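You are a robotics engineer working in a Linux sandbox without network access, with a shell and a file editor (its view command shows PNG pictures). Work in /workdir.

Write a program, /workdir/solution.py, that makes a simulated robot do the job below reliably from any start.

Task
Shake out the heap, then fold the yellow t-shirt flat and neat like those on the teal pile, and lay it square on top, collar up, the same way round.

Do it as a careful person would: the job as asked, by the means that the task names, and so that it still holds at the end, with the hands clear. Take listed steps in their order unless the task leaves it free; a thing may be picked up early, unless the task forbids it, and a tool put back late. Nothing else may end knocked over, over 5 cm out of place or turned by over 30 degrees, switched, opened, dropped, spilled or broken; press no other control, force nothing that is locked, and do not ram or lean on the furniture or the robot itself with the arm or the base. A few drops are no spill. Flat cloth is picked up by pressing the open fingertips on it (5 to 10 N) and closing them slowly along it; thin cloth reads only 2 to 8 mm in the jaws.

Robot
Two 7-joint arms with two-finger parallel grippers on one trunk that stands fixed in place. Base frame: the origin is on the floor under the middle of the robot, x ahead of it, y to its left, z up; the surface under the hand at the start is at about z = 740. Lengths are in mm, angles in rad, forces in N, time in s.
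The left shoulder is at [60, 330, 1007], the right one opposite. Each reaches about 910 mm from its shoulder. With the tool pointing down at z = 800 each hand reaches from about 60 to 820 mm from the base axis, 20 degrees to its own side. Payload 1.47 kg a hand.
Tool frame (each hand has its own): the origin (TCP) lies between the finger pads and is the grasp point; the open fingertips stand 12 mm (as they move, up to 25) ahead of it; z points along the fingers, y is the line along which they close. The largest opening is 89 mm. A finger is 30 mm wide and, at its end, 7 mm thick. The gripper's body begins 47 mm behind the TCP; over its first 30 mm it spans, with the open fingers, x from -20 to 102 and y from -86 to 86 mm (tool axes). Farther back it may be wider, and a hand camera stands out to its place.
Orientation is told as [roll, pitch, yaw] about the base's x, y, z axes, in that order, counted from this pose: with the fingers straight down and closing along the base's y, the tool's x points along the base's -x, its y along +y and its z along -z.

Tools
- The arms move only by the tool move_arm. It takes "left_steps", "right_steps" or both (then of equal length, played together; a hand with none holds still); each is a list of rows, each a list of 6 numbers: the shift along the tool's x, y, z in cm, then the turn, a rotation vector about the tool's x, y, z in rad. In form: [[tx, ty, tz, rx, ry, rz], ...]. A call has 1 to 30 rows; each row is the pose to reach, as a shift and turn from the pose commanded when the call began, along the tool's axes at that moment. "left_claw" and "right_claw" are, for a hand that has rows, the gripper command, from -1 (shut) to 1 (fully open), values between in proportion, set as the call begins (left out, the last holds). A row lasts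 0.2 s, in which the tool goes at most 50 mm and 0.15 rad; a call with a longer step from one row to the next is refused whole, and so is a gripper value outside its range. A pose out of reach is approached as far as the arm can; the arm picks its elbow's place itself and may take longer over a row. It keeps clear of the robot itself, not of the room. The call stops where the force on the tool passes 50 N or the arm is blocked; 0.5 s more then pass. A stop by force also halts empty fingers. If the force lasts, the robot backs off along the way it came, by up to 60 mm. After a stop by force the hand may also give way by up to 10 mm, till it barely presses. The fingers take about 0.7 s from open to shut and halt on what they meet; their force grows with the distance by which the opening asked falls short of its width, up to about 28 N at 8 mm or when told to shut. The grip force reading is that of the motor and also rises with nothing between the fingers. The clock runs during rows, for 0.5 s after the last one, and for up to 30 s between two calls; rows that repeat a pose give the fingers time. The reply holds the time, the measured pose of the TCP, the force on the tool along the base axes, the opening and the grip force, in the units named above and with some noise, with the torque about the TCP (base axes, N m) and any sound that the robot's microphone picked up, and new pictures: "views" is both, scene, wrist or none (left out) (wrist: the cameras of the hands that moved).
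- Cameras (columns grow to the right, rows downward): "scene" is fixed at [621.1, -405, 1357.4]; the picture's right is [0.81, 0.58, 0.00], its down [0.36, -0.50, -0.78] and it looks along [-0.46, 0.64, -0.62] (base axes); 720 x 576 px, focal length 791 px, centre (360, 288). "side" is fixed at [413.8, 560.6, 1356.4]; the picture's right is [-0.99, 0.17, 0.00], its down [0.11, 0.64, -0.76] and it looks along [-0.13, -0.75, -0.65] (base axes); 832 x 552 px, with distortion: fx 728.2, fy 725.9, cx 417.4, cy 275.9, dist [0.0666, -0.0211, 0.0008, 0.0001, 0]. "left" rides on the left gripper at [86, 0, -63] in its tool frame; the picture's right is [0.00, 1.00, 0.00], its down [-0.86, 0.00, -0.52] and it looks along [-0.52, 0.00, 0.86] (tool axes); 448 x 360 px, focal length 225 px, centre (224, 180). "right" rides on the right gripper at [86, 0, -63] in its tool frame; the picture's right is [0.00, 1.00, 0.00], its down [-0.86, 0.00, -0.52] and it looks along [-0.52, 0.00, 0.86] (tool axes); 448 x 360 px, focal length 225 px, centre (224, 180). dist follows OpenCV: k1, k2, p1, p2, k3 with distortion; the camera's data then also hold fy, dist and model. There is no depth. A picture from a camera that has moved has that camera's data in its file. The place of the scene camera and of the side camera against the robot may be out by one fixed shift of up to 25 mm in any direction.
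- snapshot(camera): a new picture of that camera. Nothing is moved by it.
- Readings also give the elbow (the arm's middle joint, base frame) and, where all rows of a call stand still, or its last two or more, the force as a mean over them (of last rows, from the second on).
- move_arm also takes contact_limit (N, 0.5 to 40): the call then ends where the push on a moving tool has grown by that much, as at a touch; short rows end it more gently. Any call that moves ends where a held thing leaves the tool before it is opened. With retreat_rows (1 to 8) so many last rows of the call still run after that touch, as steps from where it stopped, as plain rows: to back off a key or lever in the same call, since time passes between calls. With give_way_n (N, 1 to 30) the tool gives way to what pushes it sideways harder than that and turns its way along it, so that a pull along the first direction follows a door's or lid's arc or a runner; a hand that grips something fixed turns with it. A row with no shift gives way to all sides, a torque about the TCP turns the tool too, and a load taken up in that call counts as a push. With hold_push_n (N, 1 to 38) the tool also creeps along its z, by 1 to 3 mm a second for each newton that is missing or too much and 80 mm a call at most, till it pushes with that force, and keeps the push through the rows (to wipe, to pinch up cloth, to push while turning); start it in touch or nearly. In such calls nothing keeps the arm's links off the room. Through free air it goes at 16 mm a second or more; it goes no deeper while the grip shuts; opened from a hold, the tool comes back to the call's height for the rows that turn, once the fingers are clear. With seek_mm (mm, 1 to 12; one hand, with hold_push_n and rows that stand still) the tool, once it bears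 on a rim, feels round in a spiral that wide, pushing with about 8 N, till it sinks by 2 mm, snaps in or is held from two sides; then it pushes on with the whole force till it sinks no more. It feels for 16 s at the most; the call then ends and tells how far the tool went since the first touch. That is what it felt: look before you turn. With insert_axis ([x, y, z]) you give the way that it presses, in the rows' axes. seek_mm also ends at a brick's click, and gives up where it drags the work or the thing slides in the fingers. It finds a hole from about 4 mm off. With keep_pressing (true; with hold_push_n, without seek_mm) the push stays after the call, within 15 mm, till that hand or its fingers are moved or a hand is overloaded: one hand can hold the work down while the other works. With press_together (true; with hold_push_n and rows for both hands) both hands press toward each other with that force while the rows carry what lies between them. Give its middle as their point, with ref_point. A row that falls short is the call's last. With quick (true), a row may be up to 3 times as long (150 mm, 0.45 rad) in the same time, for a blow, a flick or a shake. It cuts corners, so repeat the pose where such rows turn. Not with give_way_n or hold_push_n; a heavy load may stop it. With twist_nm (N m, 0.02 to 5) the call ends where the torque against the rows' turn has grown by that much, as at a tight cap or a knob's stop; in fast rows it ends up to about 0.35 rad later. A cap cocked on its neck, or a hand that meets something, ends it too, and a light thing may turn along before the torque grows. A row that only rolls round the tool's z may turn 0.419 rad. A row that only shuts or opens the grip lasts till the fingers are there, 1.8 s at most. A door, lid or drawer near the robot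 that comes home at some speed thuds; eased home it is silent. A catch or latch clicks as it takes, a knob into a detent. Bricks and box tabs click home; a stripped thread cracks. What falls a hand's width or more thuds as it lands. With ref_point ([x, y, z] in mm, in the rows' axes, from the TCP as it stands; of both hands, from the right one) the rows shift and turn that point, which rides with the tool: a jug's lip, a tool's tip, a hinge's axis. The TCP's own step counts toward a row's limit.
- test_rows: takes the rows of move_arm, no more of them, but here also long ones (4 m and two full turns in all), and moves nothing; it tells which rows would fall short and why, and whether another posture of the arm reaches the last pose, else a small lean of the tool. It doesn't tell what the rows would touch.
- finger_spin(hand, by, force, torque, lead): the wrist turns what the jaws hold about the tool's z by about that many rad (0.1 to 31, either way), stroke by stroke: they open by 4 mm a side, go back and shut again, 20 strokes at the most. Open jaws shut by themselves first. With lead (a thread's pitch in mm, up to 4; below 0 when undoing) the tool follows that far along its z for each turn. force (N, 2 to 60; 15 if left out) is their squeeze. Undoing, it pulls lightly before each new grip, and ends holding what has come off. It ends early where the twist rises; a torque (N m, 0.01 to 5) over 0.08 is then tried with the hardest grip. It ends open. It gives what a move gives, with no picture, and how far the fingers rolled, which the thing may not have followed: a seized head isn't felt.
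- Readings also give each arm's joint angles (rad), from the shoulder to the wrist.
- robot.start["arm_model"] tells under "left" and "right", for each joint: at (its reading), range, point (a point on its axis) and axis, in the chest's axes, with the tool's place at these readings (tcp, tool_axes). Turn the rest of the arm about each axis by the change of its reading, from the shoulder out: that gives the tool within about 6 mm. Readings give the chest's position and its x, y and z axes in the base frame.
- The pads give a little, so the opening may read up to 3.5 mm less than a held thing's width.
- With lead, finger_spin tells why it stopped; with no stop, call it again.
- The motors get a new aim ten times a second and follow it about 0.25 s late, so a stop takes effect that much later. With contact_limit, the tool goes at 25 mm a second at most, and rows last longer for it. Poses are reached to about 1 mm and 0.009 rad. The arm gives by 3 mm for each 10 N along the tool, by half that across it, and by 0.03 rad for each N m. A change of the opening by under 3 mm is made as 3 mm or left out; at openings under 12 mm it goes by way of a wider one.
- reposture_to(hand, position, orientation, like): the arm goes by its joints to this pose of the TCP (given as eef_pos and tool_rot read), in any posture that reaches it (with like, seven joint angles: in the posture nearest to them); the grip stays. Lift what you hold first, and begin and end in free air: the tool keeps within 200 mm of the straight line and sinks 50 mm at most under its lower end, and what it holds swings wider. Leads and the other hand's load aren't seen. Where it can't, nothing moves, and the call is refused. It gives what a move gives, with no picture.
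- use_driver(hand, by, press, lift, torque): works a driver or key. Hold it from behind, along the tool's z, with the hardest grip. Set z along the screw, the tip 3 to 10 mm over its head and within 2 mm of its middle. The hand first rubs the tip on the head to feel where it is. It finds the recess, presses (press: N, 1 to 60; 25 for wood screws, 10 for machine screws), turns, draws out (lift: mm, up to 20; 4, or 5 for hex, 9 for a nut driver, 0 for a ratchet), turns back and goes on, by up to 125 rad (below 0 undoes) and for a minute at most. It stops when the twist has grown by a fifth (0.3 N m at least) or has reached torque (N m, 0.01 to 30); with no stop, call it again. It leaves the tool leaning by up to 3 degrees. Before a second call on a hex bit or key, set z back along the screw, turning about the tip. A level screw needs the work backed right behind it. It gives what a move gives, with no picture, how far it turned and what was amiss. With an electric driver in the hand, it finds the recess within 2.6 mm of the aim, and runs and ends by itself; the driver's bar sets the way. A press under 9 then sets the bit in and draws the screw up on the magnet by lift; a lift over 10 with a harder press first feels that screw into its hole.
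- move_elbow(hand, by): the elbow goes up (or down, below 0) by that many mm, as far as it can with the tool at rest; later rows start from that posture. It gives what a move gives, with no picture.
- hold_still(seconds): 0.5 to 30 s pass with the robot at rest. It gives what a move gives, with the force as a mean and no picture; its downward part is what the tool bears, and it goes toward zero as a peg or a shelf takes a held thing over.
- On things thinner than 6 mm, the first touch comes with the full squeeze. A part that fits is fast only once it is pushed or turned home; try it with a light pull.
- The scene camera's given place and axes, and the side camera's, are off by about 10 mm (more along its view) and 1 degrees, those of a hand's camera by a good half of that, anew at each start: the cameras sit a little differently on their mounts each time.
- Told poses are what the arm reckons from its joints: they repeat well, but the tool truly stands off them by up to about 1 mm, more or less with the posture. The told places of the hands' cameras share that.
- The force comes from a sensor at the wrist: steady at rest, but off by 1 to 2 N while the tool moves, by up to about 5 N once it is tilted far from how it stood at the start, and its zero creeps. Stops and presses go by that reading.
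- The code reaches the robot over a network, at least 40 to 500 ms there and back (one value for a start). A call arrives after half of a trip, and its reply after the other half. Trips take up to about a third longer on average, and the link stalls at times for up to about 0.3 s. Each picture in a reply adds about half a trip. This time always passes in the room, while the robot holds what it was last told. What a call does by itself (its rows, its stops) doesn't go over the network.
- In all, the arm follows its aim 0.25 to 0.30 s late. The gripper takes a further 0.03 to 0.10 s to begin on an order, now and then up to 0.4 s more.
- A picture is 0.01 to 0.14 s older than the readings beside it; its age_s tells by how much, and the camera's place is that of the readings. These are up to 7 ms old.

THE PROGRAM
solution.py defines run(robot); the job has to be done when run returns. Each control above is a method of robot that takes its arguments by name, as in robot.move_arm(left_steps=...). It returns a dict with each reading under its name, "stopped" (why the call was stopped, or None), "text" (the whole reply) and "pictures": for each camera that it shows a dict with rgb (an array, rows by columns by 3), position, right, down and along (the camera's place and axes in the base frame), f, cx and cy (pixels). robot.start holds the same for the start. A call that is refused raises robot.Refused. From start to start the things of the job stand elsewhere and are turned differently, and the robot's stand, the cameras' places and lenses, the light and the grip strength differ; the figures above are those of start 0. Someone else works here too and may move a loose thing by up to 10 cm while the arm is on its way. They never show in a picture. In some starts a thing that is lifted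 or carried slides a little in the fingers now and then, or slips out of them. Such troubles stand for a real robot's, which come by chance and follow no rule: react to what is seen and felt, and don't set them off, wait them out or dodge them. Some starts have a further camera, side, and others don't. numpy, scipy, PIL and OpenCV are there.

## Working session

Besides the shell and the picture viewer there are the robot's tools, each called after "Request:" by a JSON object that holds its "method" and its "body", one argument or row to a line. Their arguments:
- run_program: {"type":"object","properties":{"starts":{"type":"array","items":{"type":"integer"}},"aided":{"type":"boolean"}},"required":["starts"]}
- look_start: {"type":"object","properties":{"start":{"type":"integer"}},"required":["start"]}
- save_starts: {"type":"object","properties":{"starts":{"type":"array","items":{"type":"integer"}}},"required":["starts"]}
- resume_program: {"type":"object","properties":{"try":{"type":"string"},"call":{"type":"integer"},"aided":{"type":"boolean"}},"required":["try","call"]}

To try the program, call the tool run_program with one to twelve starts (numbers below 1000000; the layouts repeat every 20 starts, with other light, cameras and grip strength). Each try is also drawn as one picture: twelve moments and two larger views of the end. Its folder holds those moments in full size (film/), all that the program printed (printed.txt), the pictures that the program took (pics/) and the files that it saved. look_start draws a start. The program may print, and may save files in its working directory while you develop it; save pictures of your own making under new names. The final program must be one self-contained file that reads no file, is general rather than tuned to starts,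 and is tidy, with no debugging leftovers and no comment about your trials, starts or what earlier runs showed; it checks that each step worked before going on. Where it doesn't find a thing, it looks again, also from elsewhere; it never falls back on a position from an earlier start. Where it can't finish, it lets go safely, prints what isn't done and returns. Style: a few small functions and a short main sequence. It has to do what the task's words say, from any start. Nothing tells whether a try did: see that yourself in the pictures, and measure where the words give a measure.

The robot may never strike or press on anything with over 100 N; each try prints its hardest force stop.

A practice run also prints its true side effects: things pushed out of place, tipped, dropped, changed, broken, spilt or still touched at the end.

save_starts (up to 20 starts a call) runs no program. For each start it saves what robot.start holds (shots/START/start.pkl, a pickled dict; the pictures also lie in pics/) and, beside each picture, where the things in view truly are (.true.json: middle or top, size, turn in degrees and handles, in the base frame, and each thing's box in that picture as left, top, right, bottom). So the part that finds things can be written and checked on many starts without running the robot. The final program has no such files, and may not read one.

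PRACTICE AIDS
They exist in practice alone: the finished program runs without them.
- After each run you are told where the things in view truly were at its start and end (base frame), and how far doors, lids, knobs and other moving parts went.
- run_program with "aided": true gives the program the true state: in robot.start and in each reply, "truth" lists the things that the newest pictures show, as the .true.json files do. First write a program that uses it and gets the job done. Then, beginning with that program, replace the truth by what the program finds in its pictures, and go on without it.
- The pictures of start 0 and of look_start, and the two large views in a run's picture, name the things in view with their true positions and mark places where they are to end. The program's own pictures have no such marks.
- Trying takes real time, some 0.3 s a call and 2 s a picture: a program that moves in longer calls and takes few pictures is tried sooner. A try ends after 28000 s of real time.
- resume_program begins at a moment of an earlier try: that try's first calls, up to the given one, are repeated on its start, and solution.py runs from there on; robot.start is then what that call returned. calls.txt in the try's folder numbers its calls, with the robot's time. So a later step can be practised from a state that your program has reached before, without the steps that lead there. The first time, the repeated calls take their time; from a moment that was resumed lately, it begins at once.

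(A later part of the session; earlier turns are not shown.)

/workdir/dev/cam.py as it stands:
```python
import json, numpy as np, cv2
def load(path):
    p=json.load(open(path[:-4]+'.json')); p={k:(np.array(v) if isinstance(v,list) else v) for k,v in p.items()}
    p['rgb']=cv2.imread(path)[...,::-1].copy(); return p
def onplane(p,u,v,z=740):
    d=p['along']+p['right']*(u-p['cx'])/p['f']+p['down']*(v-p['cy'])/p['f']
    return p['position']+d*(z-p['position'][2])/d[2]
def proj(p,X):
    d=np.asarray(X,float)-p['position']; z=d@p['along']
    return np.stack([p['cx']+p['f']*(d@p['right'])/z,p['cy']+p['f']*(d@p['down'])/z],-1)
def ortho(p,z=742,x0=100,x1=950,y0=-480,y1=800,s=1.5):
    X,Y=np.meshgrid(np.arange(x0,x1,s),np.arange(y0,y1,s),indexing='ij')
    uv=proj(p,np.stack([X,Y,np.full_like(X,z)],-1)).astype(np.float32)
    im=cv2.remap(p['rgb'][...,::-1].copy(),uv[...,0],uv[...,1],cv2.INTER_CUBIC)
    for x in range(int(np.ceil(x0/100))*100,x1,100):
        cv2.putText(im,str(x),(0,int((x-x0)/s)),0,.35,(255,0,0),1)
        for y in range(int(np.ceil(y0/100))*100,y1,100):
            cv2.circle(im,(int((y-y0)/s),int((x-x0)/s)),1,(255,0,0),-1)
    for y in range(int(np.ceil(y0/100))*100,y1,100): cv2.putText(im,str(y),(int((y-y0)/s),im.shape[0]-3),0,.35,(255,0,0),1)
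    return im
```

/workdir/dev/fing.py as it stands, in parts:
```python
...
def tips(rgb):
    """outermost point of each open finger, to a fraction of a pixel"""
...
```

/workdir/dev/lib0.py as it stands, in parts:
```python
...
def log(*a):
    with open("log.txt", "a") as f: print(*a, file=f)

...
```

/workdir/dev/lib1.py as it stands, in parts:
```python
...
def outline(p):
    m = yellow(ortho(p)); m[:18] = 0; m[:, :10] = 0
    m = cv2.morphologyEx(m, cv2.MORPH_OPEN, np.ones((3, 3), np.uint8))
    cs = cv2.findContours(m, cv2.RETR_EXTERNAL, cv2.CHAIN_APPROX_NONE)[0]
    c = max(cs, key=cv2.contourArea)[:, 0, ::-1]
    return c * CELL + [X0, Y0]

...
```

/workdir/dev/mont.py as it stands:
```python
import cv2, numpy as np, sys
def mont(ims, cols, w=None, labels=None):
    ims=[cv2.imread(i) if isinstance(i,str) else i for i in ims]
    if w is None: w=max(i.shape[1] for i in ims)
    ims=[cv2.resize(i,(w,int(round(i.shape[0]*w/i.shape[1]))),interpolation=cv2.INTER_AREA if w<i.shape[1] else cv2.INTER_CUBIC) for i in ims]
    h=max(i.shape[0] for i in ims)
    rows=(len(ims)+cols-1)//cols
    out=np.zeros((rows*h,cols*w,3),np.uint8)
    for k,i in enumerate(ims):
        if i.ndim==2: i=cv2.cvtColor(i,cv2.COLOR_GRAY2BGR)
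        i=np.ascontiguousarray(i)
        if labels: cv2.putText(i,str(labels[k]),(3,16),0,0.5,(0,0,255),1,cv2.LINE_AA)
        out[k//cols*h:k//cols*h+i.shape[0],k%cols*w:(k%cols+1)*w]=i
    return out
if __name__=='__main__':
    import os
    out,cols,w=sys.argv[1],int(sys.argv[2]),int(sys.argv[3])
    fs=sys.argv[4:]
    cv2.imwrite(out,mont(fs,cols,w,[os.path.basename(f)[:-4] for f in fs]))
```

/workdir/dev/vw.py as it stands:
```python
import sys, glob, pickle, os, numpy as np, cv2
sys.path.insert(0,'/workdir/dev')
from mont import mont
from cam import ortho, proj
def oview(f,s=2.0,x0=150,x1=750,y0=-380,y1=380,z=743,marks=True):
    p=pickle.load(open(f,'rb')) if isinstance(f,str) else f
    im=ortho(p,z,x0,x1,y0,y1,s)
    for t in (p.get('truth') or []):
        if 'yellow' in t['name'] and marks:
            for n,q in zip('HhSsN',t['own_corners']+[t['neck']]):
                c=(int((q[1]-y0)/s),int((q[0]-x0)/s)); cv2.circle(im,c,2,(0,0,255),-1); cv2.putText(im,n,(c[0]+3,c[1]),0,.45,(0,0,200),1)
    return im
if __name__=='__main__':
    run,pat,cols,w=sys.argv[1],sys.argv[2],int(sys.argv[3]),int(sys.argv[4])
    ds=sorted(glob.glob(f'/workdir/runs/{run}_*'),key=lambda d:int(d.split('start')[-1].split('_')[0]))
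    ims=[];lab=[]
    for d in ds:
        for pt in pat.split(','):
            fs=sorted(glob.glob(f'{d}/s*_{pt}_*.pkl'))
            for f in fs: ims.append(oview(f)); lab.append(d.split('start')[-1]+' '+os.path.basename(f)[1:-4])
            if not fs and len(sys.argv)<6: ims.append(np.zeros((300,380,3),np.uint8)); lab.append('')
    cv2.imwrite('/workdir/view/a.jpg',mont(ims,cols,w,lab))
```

View /workdir/view/a.jpg

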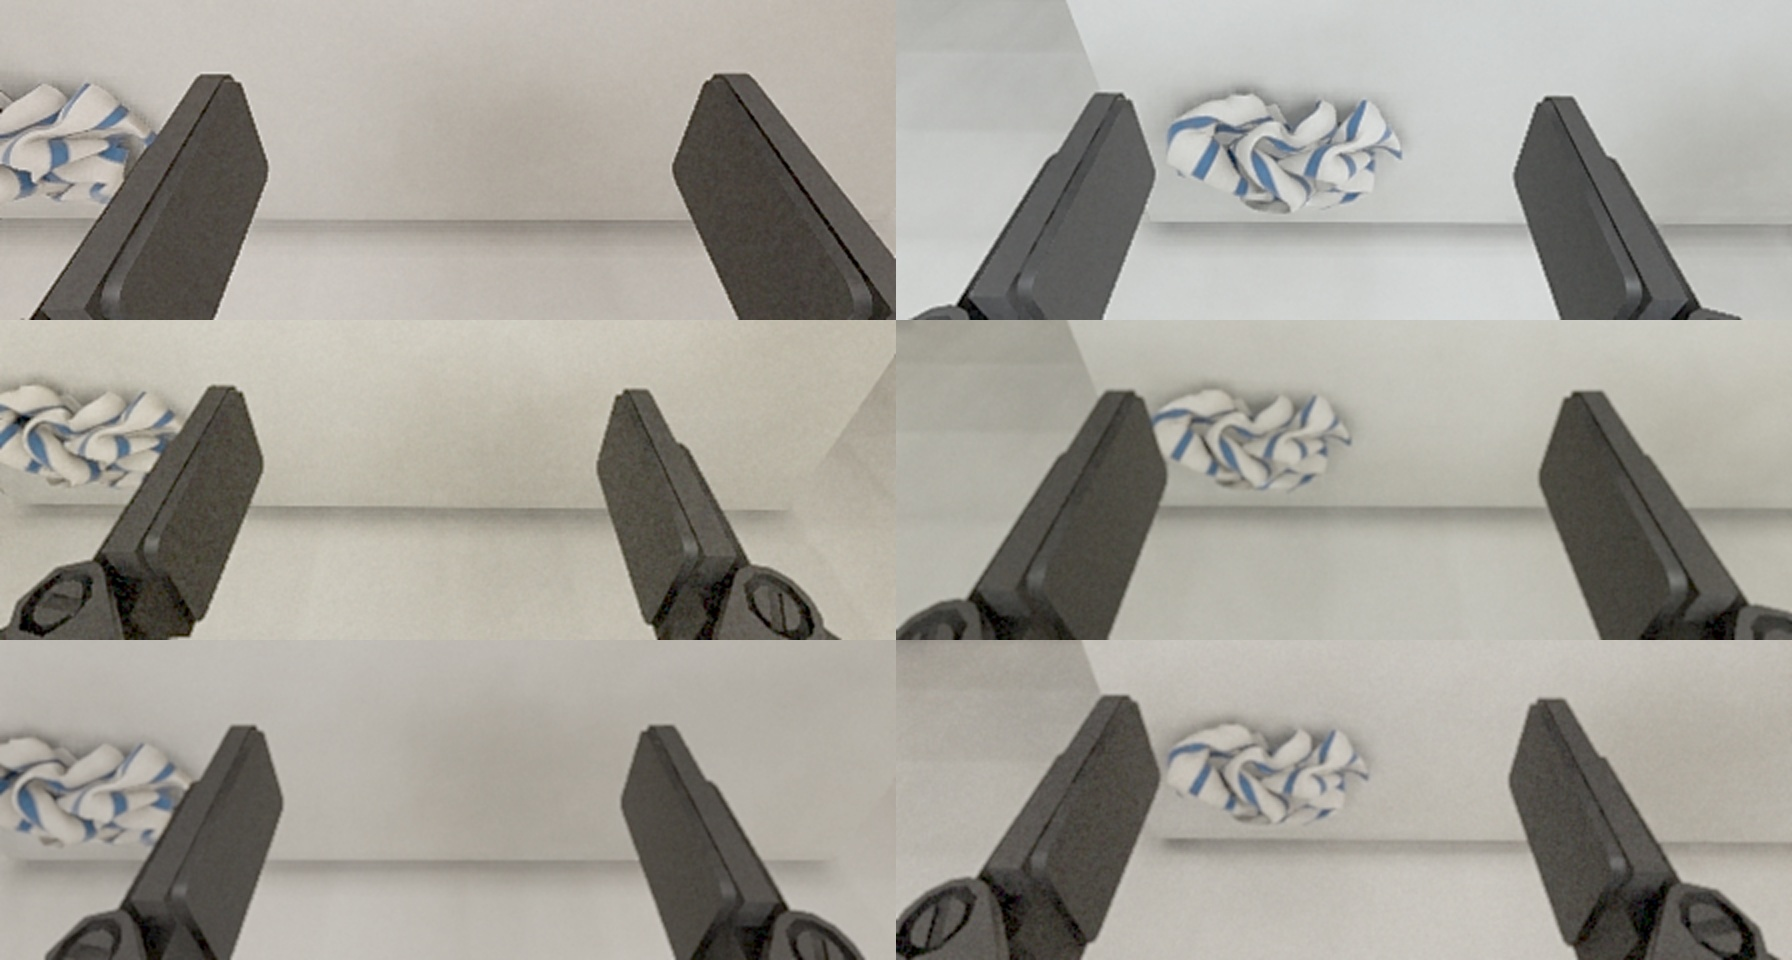

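```bash
cd /workdir; cat > dev/fing2.py <<'E'
import sys; sys.path.insert(0,'/workdir/dev')
from fing import *
from scipy.optimize import least_squares
from scipy.spatial.transform import Rotation as Rot
from cam import proj, onplane
R0=np.diag([-1.,1,-1])
np.set_printoptions(precision=2,suppress=True,linewidth=200)
D=[]
for i in range(20):
    s=pickle.load(open(f'/workdir/shots/{i}/start.pkl','rb'))
    for c in ('left','right'):
        p=s['pictures'][c]; t=tips(p['rgb']); t[1,[0,2]]=448-t[1,[0,2]]
        R=Rot.from_euler('xyz',s[c+'_tool_rot']).as_matrix()@R0
        D.append((p,t,R,np.array(s[c+'_eef_pos']),s[c+'_grip_width'],i,c))
print('mount',np.mean([d[2].T@(d[0]['position']-d[3]) for d in D],0),np.mean([d[2].T@d[0]['along'] for d in D],0)*1000)
CP=np.mean([d[2].T@(d[0]['position']-d[3]) for d in D],0); al=np.mean([d[2].T@d[0]['along'] for d in D],0)
CA=np.array([[0,1,0],np.cross(al,[0,1,0]),al])
def pred(e,g):
    P=np.array([[g[0],-g[1],g[2]],[g[3],-g[4],g[5]],[g[0],g[1],g[2]],[g[3],g[4],g[5]]])
    q=Rot.from_rotvec(e[3:]).inv().apply((P-CP)@CA.T-e[:3])
    return (q[:,:2]/q[:,2:]*225.3+[224,180]).reshape(2,4)
W=np.array([1/.5,1/.4,1/.4,1/1.2])
def res(x):
    g=x[:6]; E=x[6:].reshape(-1,6)
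    return np.concatenate([((pred(e,g)-d[1])*W).ravel() for e,d in zip(E,D)]+[(E/[5,5,8,.008,.008,.008]).ravel(),[(g[4]-44.4)*5]])
r=least_squares(res,np.r_[12,48,11,-11,44.4,11,np.zeros(240)],loss='soft_l1')
print(r.x[:6]); E=r.x[6:].reshape(-1,6); print('mean',E.mean(0)*[1,1,1,57,57,57],'sd',E.std(0)*[1,1,1,57,57,57])
print('rms px',np.sqrt(np.mean([(pred(e,r.x[:6])-d[1])**2 for e,d in zip(E,D)],0)))
# check with the far table edge and near edge seen in the pictures
def fixed(p,e):
    A=np.array([p['right'],p['down'],p['along']]); B=Rot.from_rotvec(e[3:]).as_matrix().T@A
    return dict(p,position=p['position']+e[:3]@A,right=B[0],down=B[1],along=B[2])
from vw import oview
import glob,json
for i in range(12):
    f=glob.glob(f'/workdir/runs/004_start{i}/s002_heap_right.pkl')[0]; p=pickle.load(open(f,'rb')); e=E[2*i+1]
    g=cv2.GaussianBlur(p['rgb'].astype(np.float32).mean(2),(0,0),1)
    out=[]
    for q in (p,fixed(p,e)):
        xs=[]
        for u in (80,224,370):
            col=g[:150,u-3:u+4].mean(1); v=np.nonzero(col<.6*np.median(col[130:150]))[0]; v=v[v<110].max()+1
            xs.append(onplane(q,u,v)[0])
        row=g[150:160].mean(0); u=np.argmax(np.diff(row[:60]))+1
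        out.append(xs+[onplane(q,u,155)[1]])
    print(i,np.round(out[0]),np.round(out[1]),e[:3])
E
python3 dev/fing2.py
```

```text
mount [ 86.38   0.15 -63.06] [-516.95   -0.37  856.02]
[ 14.9   48.24  10.26 -12.72  44.36   9.9 ]
mean [ 0.08 -0.06  0.37 -0.   -0.07  0.07] sd [3.1  3.5  7.01 0.15 0.18 0.31]
rms px [[0.38 0.08 0.36 1.62]
 [0.17 0.05 0.15 0.38]]
0 [ 179.  183.  187. -435.] [ 175.  178.  180. -433.] [ 2.12 -5.6   2.76]
1 [ 177.  176.  174. -424.] [ 180.  180.  178. -423.] [-1.71  0.14  6.5 ]
2 [ 176.  177.  181. -430.] [ 180.  180.  182. -430.] [ 2.38  1.41 -0.29]
3 [ 184.  184.  186. -433.] [ 181.  182.  185. -433.] [ 3.51 -0.31 -5.51]
4 [ 181.  181.  180. -416.] [ 178.  178.  178. -428.] [  2.51   0.89 -11.61]
5 [ 169.  169.  169. -431.] [ 179.  178.  178. -425.] [2.25 7.37 5.06]
6 [ 182.  182.  181. -432.] [ 180.  183.  183. -437.] [-6.24 -2.87  4.77]
7 [ 181.  177.  173. -442.] [ 178.  176.  174. -428.] [ 5.55 -2.29  6.47]
8 [ 180.  177.  173. -429.] [ 180.  179.  178. -427.] [-0.96  0.51  2.24]
9 [ 190.  188.  185. -421.] [ 186.  185.  184. -423.] [-2.73 -2.35  2.43]
10 [ 190.  190.  192. -433.] [ 181.  181.  183. -433.] [ 4.63 -4.86 -5.21]
11 [ 184.  182.  183. -414.] [ 182.  180.  180. -422.] [-0.89  0.72 -4.85]
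```

```bash
cd /workdir; mkdir -p src; cat > src/a_head.py <<'E'
"""Shake out a t-shirt, fold it like those on the teal pile and lay it on top of them."""
import cv2
import numpy as np
from scipy.ndimage import gaussian_filter1d, map_coordinates, maximum_filter1d
from scipy.optimize import least_squares
from scipy.spatial.transform import Rotation as Rot

HANDS = ("left", "right")
SIDE = {"left": 1, "right": -1}
OTHER = {"left": "right", "right": "left"}
TABLE = 740.0
MAP_ORIGIN = np.array([150.0, -450.0])      # top-down map of the table: rows along x, columns along y
MAP_SHAPE = (500, 830)
CELL = 1.5
FINGER_MARKS = np.array([[14.9, -48.2, 10.3], [-12.7, -44.4, 9.9], [14.9, 48.2, 10.3], [-12.7, 44.4, 9.9]])
TOOL_DOWN = Rot.from_matrix(np.diag([-1.0, 1.0, -1.0]))


class Trouble(Exception):
    """A step did not work out."""


def unit(v):
    return np.asarray(v, float) / (np.linalg.norm(v) + 1e-9)


def across(v):
    """v turned a quarter turn to the left."""
    return np.array([-v[1], v[0]], float)


def heading(v):
    return np.degrees(np.arctan2(v[1], v[0]))


E
cat > src/b_see.py <<'E'
# ---------------------------------------------------------------- seeing

def project(pic, points):
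    d = np.asarray(points, float) - pic["position"]
    depth = np.maximum(d @ pic["along"], 1e-3)
    return np.stack([pic["cx"] + pic["f"] * (d @ pic["right"]) / depth,
                     pic["cy"] + pic["f"] * (d @ pic["down"]) / depth], -1)


def corrected(pic, error):
    """The picture with its camera shifted and turned by the error of its mount."""
    axes = np.array([pic["right"], pic["down"], pic["along"]])
    right, down, along = Rot.from_rotvec(error[3:]).as_matrix().T @ axes
    return dict(pic, position=pic["position"] + error[:3] @ axes, right=right, down=down, along=along)


def finger_marks(rgb):
    """Pixels of the two front corners of each open fingertip."""
    zoom, marks = 4, []
    value = cv2.GaussianBlur(rgb.max(2).astype(np.float32), (0, 0), 0.6)
    value = cv2.resize(value, None, fx=zoom, fy=zoom, interpolation=cv2.INTER_CUBIC)
    rows, cols = value.shape
    for mirror in (1, -1):
        half = value[rows // 2:, ::mirror][:, :cols // 2]
        dark, light = np.percentile(half, (5, 65))
        mask = (half < 0.6 * dark + 0.4 * light).astype(np.uint8)
        v, u = np.nonzero(largest(cv2.morphologyEx(mask, cv2.MORPH_OPEN, np.ones((25, 25), np.uint8))))
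        for a, b in ((u[v < v.min() + 6 * zoom].mean(), v.min()), (u.max(), v[u > u.max() - zoom].mean())):
            marks.append([a + 0.5 if mirror > 0 else cols - a - 0.5, b + 0.5 + rows // 2])
    return np.array(marks) / zoom


def mount_error(pic, tool_pos, tool_rot):
    """How far a hand camera sits off its told place, judged from where it sees its own fingers."""
    seen, marks = finger_marks(pic["rgb"]), tool_pos + tool_rot.apply(FINGER_MARKS)
    noise, spread = np.array([[0.5, 0.4], [0.4, 1.2]] * 2), np.array([5, 5, 8, 0.008, 0.008, 0.008])

    def misfit(error):
        return np.r_[((project(corrected(pic, error), marks) - seen) / noise).ravel(), error / spread]
    return least_squares(misfit, np.zeros(6), x_scale=spread, loss="soft_l1").x


def largest(mask):
    count, labels, stats, _ = cv2.connectedComponentsWithStats(mask.astype(np.uint8))
    return labels == 1 + np.argmax(stats[1:, cv2.CC_STAT_AREA]) if count > 1 else np.zeros(mask.shape, bool)


def top_view(pics, height):
    """Map of the plane at this height from hand pictures, with the table's colour scaled to 1."""
    cells = np.indices(MAP_SHAPE).transpose(1, 2, 0) * CELL + MAP_ORIGIN
    points = np.dstack([cells, np.full(MAP_SHAPE, height)])
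    total, weights = np.zeros((*MAP_SHAPE, 3), np.float32), np.zeros(MAP_SHAPE, np.float32)
    for pic in pics:
        u, v = project(pic, points).astype(np.float32).transpose(2, 0, 1)
        rows, cols = pic["rgb"].shape[:2]
        image = cv2.remap(pic["rgb"].astype(np.float32), u, v, cv2.INTER_CUBIC).clip(1, 255)
        inside = (u > 1) & (u < cols - 2) & (v > 1) & (v < rows - 2)
        fingers = (v > pic["finger_row"]) & (np.abs(u - pic["cx"]) > 65)
        valid = inside & ~fingers
        grey = image[valid & (image.min(2) > 0.7 * image.max(2)) & (image.min(2) > 45)]
        if len(grey):
            distance = np.linalg.norm(points - pic["position"], axis=2)
            weight = valid * (300 / distance) ** 24
            total += image / np.median(grey, 0) * weight[..., None]
            weights += weight
    view = np.ones_like(total)
    np.divide(total, weights[..., None], out=view, where=weights[..., None] > 0)
    return view


class Shape:
    """A region of the top view: its mask, its cells and its outline (base x, y; anticlockwise, 2 mm apart)."""
    STEP = 2.0

    def __init__(self, view, mask):
        mask = largest(cv2.morphologyEx(mask.astype(np.uint8), cv2.MORPH_OPEN, np.ones((3, 3), np.uint8)))
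        if mask.sum() * CELL ** 2 < 5000:
            raise Trouble("not in view")
        ring = cv2.findContours(mask.astype(np.uint8), cv2.RETR_EXTERNAL, cv2.CHAIN_APPROX_NONE)[0][0]
        self.view = view
        self.mask = cv2.fillPoly(np.zeros(MAP_SHAPE, np.uint8), [ring], 1) > 0
        self.cells = np.argwhere(self.mask) * CELL + MAP_ORIGIN
        self.area, self.middle = len(self.cells) * CELL ** 2, self.cells.mean(0)
        ring = gaussian_filter1d(ring[:, 0, ::-1] * CELL + MAP_ORIGIN, 1.5, axis=0, mode="wrap")
        ring = ring[::1 if cv2.contourArea(ring.astype(np.float32), True) > 0 else -1]
        run = np.r_[0, np.cumsum(np.linalg.norm(np.diff(ring, axis=0), axis=1))]
        self.outline = np.stack([np.interp(np.arange(0, run[-1], self.STEP), run, c) for c in ring.T], 1)

    def sample(self, image, points):
        return map_coordinates(image, np.moveaxis((points - MAP_ORIGIN) / CELL, -1, 0), order=1, mode="nearest")

    def inward(self, point, radius=45):
        return unit(self.cells[np.linalg.norm(self.cells - point, axis=1) < radius].mean(0) - point)

    def extreme(self, direction):
        return self.outline[np.argmax(self.outline @ unit(direction))]

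    def corners(self, arm=15):
        """Indices of the outline's outward corners."""
        ahead, behind = (np.roll(self.outline, k, 0) - self.outline for k in (-arm, arm))
        turn = np.angle((ahead @ [1, 1j]) / -(behind @ [1, 1j]), deg=True)
        return np.nonzero((turn > 35) & (turn == maximum_filter1d(turn, arm, mode="wrap")))[0]

    def stitching(self):
        """For each outline point: does a thin dark line run beside the edge there, as along a hem?"""
        tangent = gaussian_filter1d(self.outline, 5, axis=0, order=1, mode="wrap")
        normal = tangent[:, ::-1] * [-1, 1] / (np.linalg.norm(tangent, axis=1, keepdims=True) + 1e-9)
        points = self.outline[:, None] + normal[:, None] * np.arange(6, 26)[:, None]
        light = np.log(self.sample(self.view[..., :2].sum(2), points))
        light = gaussian_filter1d(light, 4, axis=0, mode="wrap")
        dip = np.minimum(light[:, :-8], light[:, 8:]) - light[:, 4:-4]
        return dip.max(1) > 0.02


def find_shirt(view):
    red, green, blue = view.transpose(2, 0, 1)
    mask = (blue < 0.64 * green) & (green > 0.1)
    mask[:int(30 / CELL)] = False
    return Shape(view, mask)


def find_hem(shirt):
    """The two corners with the longest straight stitched edge between them; the shirt lies to its left."""
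    stitched, corners, count = shirt.stitching(), shirt.corners(), len(shirt.outline)
    best, best_score = None, 130
    for i in corners:
        for j in corners:
            path = np.arange(i, i + (j - i) % count + 1) % count
            a, b = shirt.outline[i], shirt.outline[j]
            length = np.linalg.norm(b - a)
            if not 235 < length < 360 or np.abs((shirt.outline[path] - a) @ across(unit(b - a))).max() > 45:
                continue
            score = stitched[path].sum() * shirt.STEP - (len(path) * shirt.STEP - length)
            if score > best_score:
                best, best_score = (a, b), score
    return best


E
cat > dev/t_hem.py <<'E'
import sys,glob,pickle,os,time; sys.path.insert(0,'/workdir/dev')
exec(open('/workdir/src/a_head.py').read()+open('/workdir/src/b_see.py').read())
from mont import mont
def px(p): return tuple(int(v) for v in ((np.array(p[:2])-MAP_ORIGIN)/CELL)[::-1])
def draw(sh,truth=None,hem=None):
    im=np.ascontiguousarray((sh.view[...,::-1]*170).clip(0,255).astype(np.uint8))
    st=sh.stitching()
    for p,s in zip(sh.outline,st): cv2.circle(im,px(p),1 if s else 0,(255,0,0) if s else (0,0,0),-1)
    for i in sh.corners(): cv2.circle(im,px(sh.outline[i]),4,(0,160,0),1)
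    if hem is not None:
        for p in hem: cv2.circle(im,px(p),9,(255,0,255),2)
    for t in truth or []:
        if 'yellow' in t['name']:
            for n,q in zip('HhSsN',t['own_corners']+[t['neck']]): cv2.putText(im,n,px(q),0,.6,(0,0,220),2)
    return im
if __name__=='__main__':
    ims=[];lab=[]
    for i in range(12):
        s=pickle.load(open(f'/workdir/shots/{i}/start.pkl','rb'))
        e=mount_error(s['pictures']['right'],np.array(s['right_eef_pos']),Rot.from_euler('xyz',s['right_tool_rot'])*TOOL_DOWN)
        for f in sorted(glob.glob(f'/workdir/runs/004_start{i}/s*_right.pkl')):
            if 'trail' in f or 'heap' in f: continue
            p=pickle.load(open(f,'rb')); q=corrected(p,e); q['finger_row']=400
            t=time.process_time(); sh=find_shirt(top_view([q],743)); hem=find_hem(sh); t=time.process_time()-t
            ims.append(draw(sh,p['truth'],hem)[:360,80:530]); lab.append(f'{i} {os.path.basename(f)[5:-10]} {t:.2f}')
    cv2.imwrite('/workdir/view/a.jpg',mont(ims,6,330,lab))
E
python3 dev/t_hem.py
```

```text
(no output)
```

View /workdir/view/a.jpg

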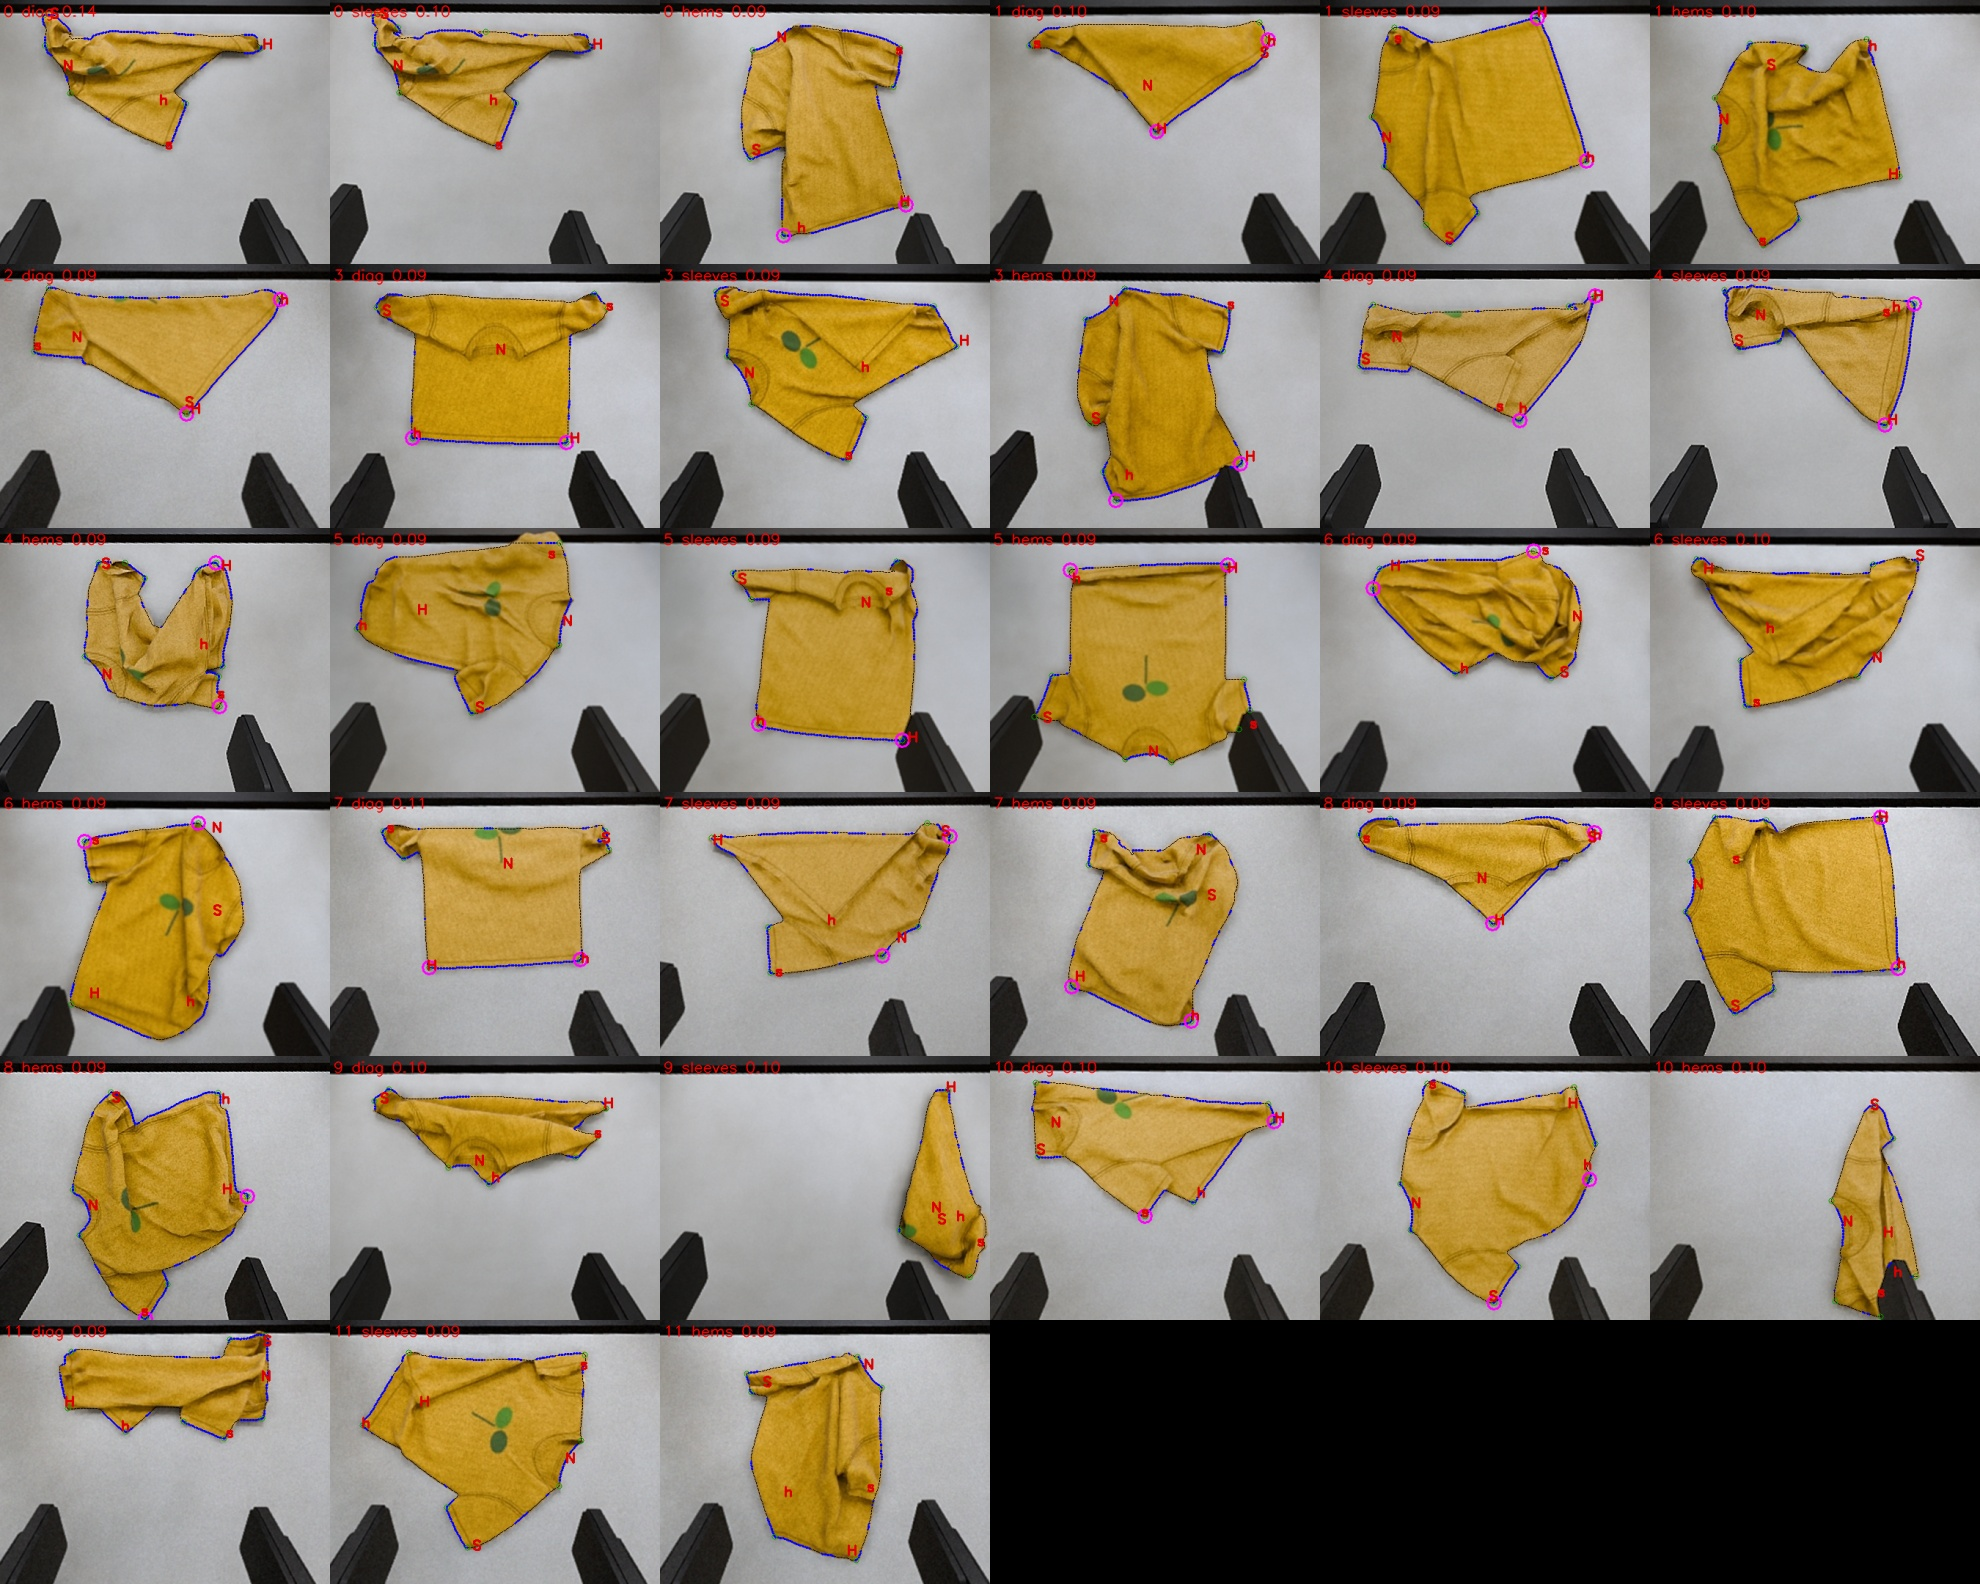

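```bash
cd /workdir; ls; ls dev src runs; cat src/a_head.py; cat src/b_see.py
```

```text
dev
pics
runs
shots
solution.py
src
start0
view
dev:
cam.py
e1.py
e2.py
e3.py
fing.py
fing2.py
jl.py
kin.py
lib0.py
lib1.py
mont.py
t_hem.py
vw.py

runs:
002_start0
003_start0
003_start3
003_start5
003_start8
004_start0
004_start1
004_start10
004_start11
004_start2
004_start3
004_start4
004_start5
004_start6
004_start7
004_start8
004_start9

src:
a_head.py
b_see.py
"""Shake out a t-shirt, fold it like those on the teal pile and lay it on top of them."""
import cv2
import numpy as np
from scipy.ndimage import gaussian_filter1d, map_coordinates, maximum_filter1d
from scipy.optimize import least_squares
from scipy.spatial.transform import Rotation as Rot

HANDS = ("left", "right")
SIDE = {"left": 1, "right": -1}
OTHER = {"left": "right", "right": "left"}
TABLE = 740.0
MAP_ORIGIN = np.array([150.0, -450.0])      # top-down map of the table: rows along x, columns along y
MAP_SHAPE = (500, 830)
CELL = 1.5
FINGER_MARKS = np.array([[14.9, -48.2, 10.3], [-12.7, -44.4, 9.9], [14.9, 48.2, 10.3], [-12.7, 44.4, 9.9]])
TOOL_DOWN = Rot.from_matrix(np.diag([-1.0, 1.0, -1.0]))


class Trouble(Exception):
    """A step did not work out."""


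def unit(v):
    return np.asarray(v, float) / (np.linalg.norm(v) + 1e-9)


def across(v):
    """v turned a quarter turn to the left."""
    return np.array([-v[1], v[0]], float)


def heading(v):
    return np.degrees(np.arctan2(v[1], v[0]))


# ---------------------------------------------------------------- seeing

def project(pic, points):
    d = np.asarray(points, float) - pic["position"]
    depth = np.maximum(d @ pic["along"], 1e-3)
    return np.stack([pic["cx"] + pic["f"] * (d @ pic["right"]) / depth,
                     pic["cy"] + pic["f"] * (d @ pic["down"]) / depth], -1)


def corrected(pic, error):
    """The picture with its camera shifted and turned by the error of its mount."""
    axes = np.array([pic["right"], pic["down"], pic["along"]])
    right, down, along = Rot.from_rotvec(error[3:]).as_matrix().T @ axes
    return dict(pic, position=pic["position"] + error[:3] @ axes, right=right, down=down, along=along)


def finger_marks(rgb):
    """Pixels of the two front corners of each open fingertip."""
    zoom, marks = 4, []
    value = cv2.GaussianBlur(rgb.max(2).astype(np.float32), (0, 0), 0.6)
    value = cv2.resize(value, None, fx=zoom, fy=zoom, interpolation=cv2.INTER_CUBIC)
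    rows, cols = value.shape
    for mirror in (1, -1):
        half = value[rows // 2:, ::mirror][:, :cols // 2]
        dark, light = np.percentile(half, (5, 65))
        mask = (half < 0.6 * dark + 0.4 * light).astype(np.uint8)
        v, u = np.nonzero(largest(cv2.morphologyEx(mask, cv2.MORPH_OPEN, np.ones((25, 25), np.uint8))))
        for a, b in ((u[v < v.min() + 6 * zoom].mean(), v.min()), (u.max(), v[u > u.max() - zoom].mean())):
            marks.append([a + 0.5 if mirror > 0 else cols - a - 0.5, b + 0.5 + rows // 2])
    return np.array(marks) / zoom


def mount_error(pic, tool_pos, tool_rot):
    """How far a hand camera sits off its told place, judged from where it sees its own fingers."""
    seen, marks = finger_marks(pic["rgb"]), tool_pos + tool_rot.apply(FINGER_MARKS)
    noise, spread = np.array([[0.5, 0.4], [0.4, 1.2]] * 2), np.array([5, 5, 8, 0.008, 0.008, 0.008])

    def misfit(error):
        return np.r_[((project(corrected(pic, error), marks) - seen) / noise).ravel(), error / spread]
    return least_squares(misfit, np.zeros(6), x_scale=spread, loss="soft_l1").x


def largest(mask):
    count, labels, stats, _ = cv2.connectedComponentsWithStats(mask.astype(np.uint8))
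    return labels == 1 + np.argmax(stats[1:, cv2.CC_STAT_AREA]) if count > 1 else np.zeros(mask.shape, bool)


def top_view(pics, height):
    """Map of the plane at this height from hand pictures, with the table's colour scaled to 1."""
    cells = np.indices(MAP_SHAPE).transpose(1, 2, 0) * CELL + MAP_ORIGIN
    points = np.dstack([cells, np.full(MAP_SHAPE, height)])
    total, weights = np.zeros((*MAP_SHAPE, 3), np.float32), np.zeros(MAP_SHAPE, np.float32)
    for pic in pics:
        u, v = project(pic, points).astype(np.float32).transpose(2, 0, 1)
        rows, cols = pic["rgb"].shape[:2]
        image = cv2.remap(pic["rgb"].astype(np.float32), u, v, cv2.INTER_CUBIC).clip(1, 255)
        inside = (u > 1) & (u < cols - 2) & (v > 1) & (v < rows - 2)
        fingers = (v > pic["finger_row"]) & (np.abs(u - pic["cx"]) > 65)
        valid = inside & ~fingers
        grey = image[valid & (image.min(2) > 0.7 * image.max(2)) & (image.min(2) > 45)]
        if len(grey):
            distance = np.linalg.norm(points - pic["position"], axis=2)
            weight = valid * (300 / distance) ** 24
            total += image / np.median(grey, 0) * weight[..., None]
            weights += weight
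    view = np.ones_like(total)
    np.divide(total, weights[..., None], out=view, where=weights[..., None] > 0)
    return view


class Shape:
    """A region of the top view: its mask, its cells and its outline (base x, y; anticlockwise, 2 mm apart)."""
    STEP = 2.0

    def __init__(self, view, mask):
        mask = largest(cv2.morphologyEx(mask.astype(np.uint8), cv2.MORPH_OPEN, np.ones((3, 3), np.uint8)))
        if mask.sum() * CELL ** 2 < 5000:
            raise Trouble("not in view")
        ring = cv2.findContours(mask.astype(np.uint8), cv2.RETR_EXTERNAL, cv2.CHAIN_APPROX_NONE)[0][0]
        self.view = view
        self.mask = cv2.fillPoly(np.zeros(MAP_SHAPE, np.uint8), [ring], 1) > 0
        self.cells = np.argwhere(self.mask) * CELL + MAP_ORIGIN
        self.area, self.middle = len(self.cells) * CELL ** 2, self.cells.mean(0)
        ring = gaussian_filter1d(ring[:, 0, ::-1] * CELL + MAP_ORIGIN, 1.5, axis=0, mode="wrap")
        ring = ring[::1 if cv2.contourArea(ring.astype(np.float32), True) > 0 else -1]
        run = np.r_[0, np.cumsum(np.linalg.norm(np.diff(ring, axis=0), axis=1))]
        self.outline = np.stack([np.interp(np.arange(0, run[-1], self.STEP), run, c) for c in ring.T], 1)

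    def sample(self, image, points):
        return map_coordinates(image, np.moveaxis((points - MAP_ORIGIN) / CELL, -1, 0), order=1, mode="nearest")

    def inward(self, point, radius=45):
        return unit(self.cells[np.linalg.norm(self.cells - point, axis=1) < radius].mean(0) - point)

    def extreme(self, direction):
        return self.outline[np.argmax(self.outline @ unit(direction))]

    def corners(self, arm=15):
        """Indices of the outline's outward corners."""
        ahead, behind = (np.roll(self.outline, k, 0) - self.outline for k in (-arm, arm))
        turn = np.angle((ahead @ [1, 1j]) / -(behind @ [1, 1j]), deg=True)
        return np.nonzero((turn > 35) & (turn == maximum_filter1d(turn, arm, mode="wrap")))[0]

    def stitching(self):
        """For each outline point: does a thin dark line run beside the edge there, as along a hem?"""
        tangent = gaussian_filter1d(self.outline, 5, axis=0, order=1, mode="wrap")
        normal = tangent[:, ::-1] * [-1, 1] / (np.linalg.norm(tangent, axis=1, keepdims=True) + 1e-9)
        points = self.outline[:, None] + normal[:, None] * np.arange(6, 26)[:, None]
        light = np.log(self.sample(self.view[..., :2].sum(2), points))
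        light = gaussian_filter1d(light, 4, axis=0, mode="wrap")
        dip = np.minimum(light[:, :-8], light[:, 8:]) - light[:, 4:-4]
        return dip.max(1) > 0.02


def find_shirt(view):
    red, green, blue = view.transpose(2, 0, 1)
    mask = (blue < 0.64 * green) & (green > 0.1)
    mask[:int(30 / CELL)] = False
    return Shape(view, mask)


def find_hem(shirt):
    """The two corners with the longest straight stitched edge between them; the shirt lies to its left."""
    stitched, corners, count = shirt.stitching(), shirt.corners(), len(shirt.outline)
    best, best_score = None, 130
    for i in corners:
        for j in corners:
            path = np.arange(i, i + (j - i) % count + 1) % count
            a, b = shirt.outline[i], shirt.outline[j]
            length = np.linalg.norm(b - a)
            if not 235 < length < 360 or np.abs((shirt.outline[path] - a) @ across(unit(b - a))).max() > 45:
                continue
            score = stitched[path].sum() * shirt.STEP - (len(path) * shirt.STEP - length)
            if score > best_score:
                best, best_score = (a, b), score
    return best
```

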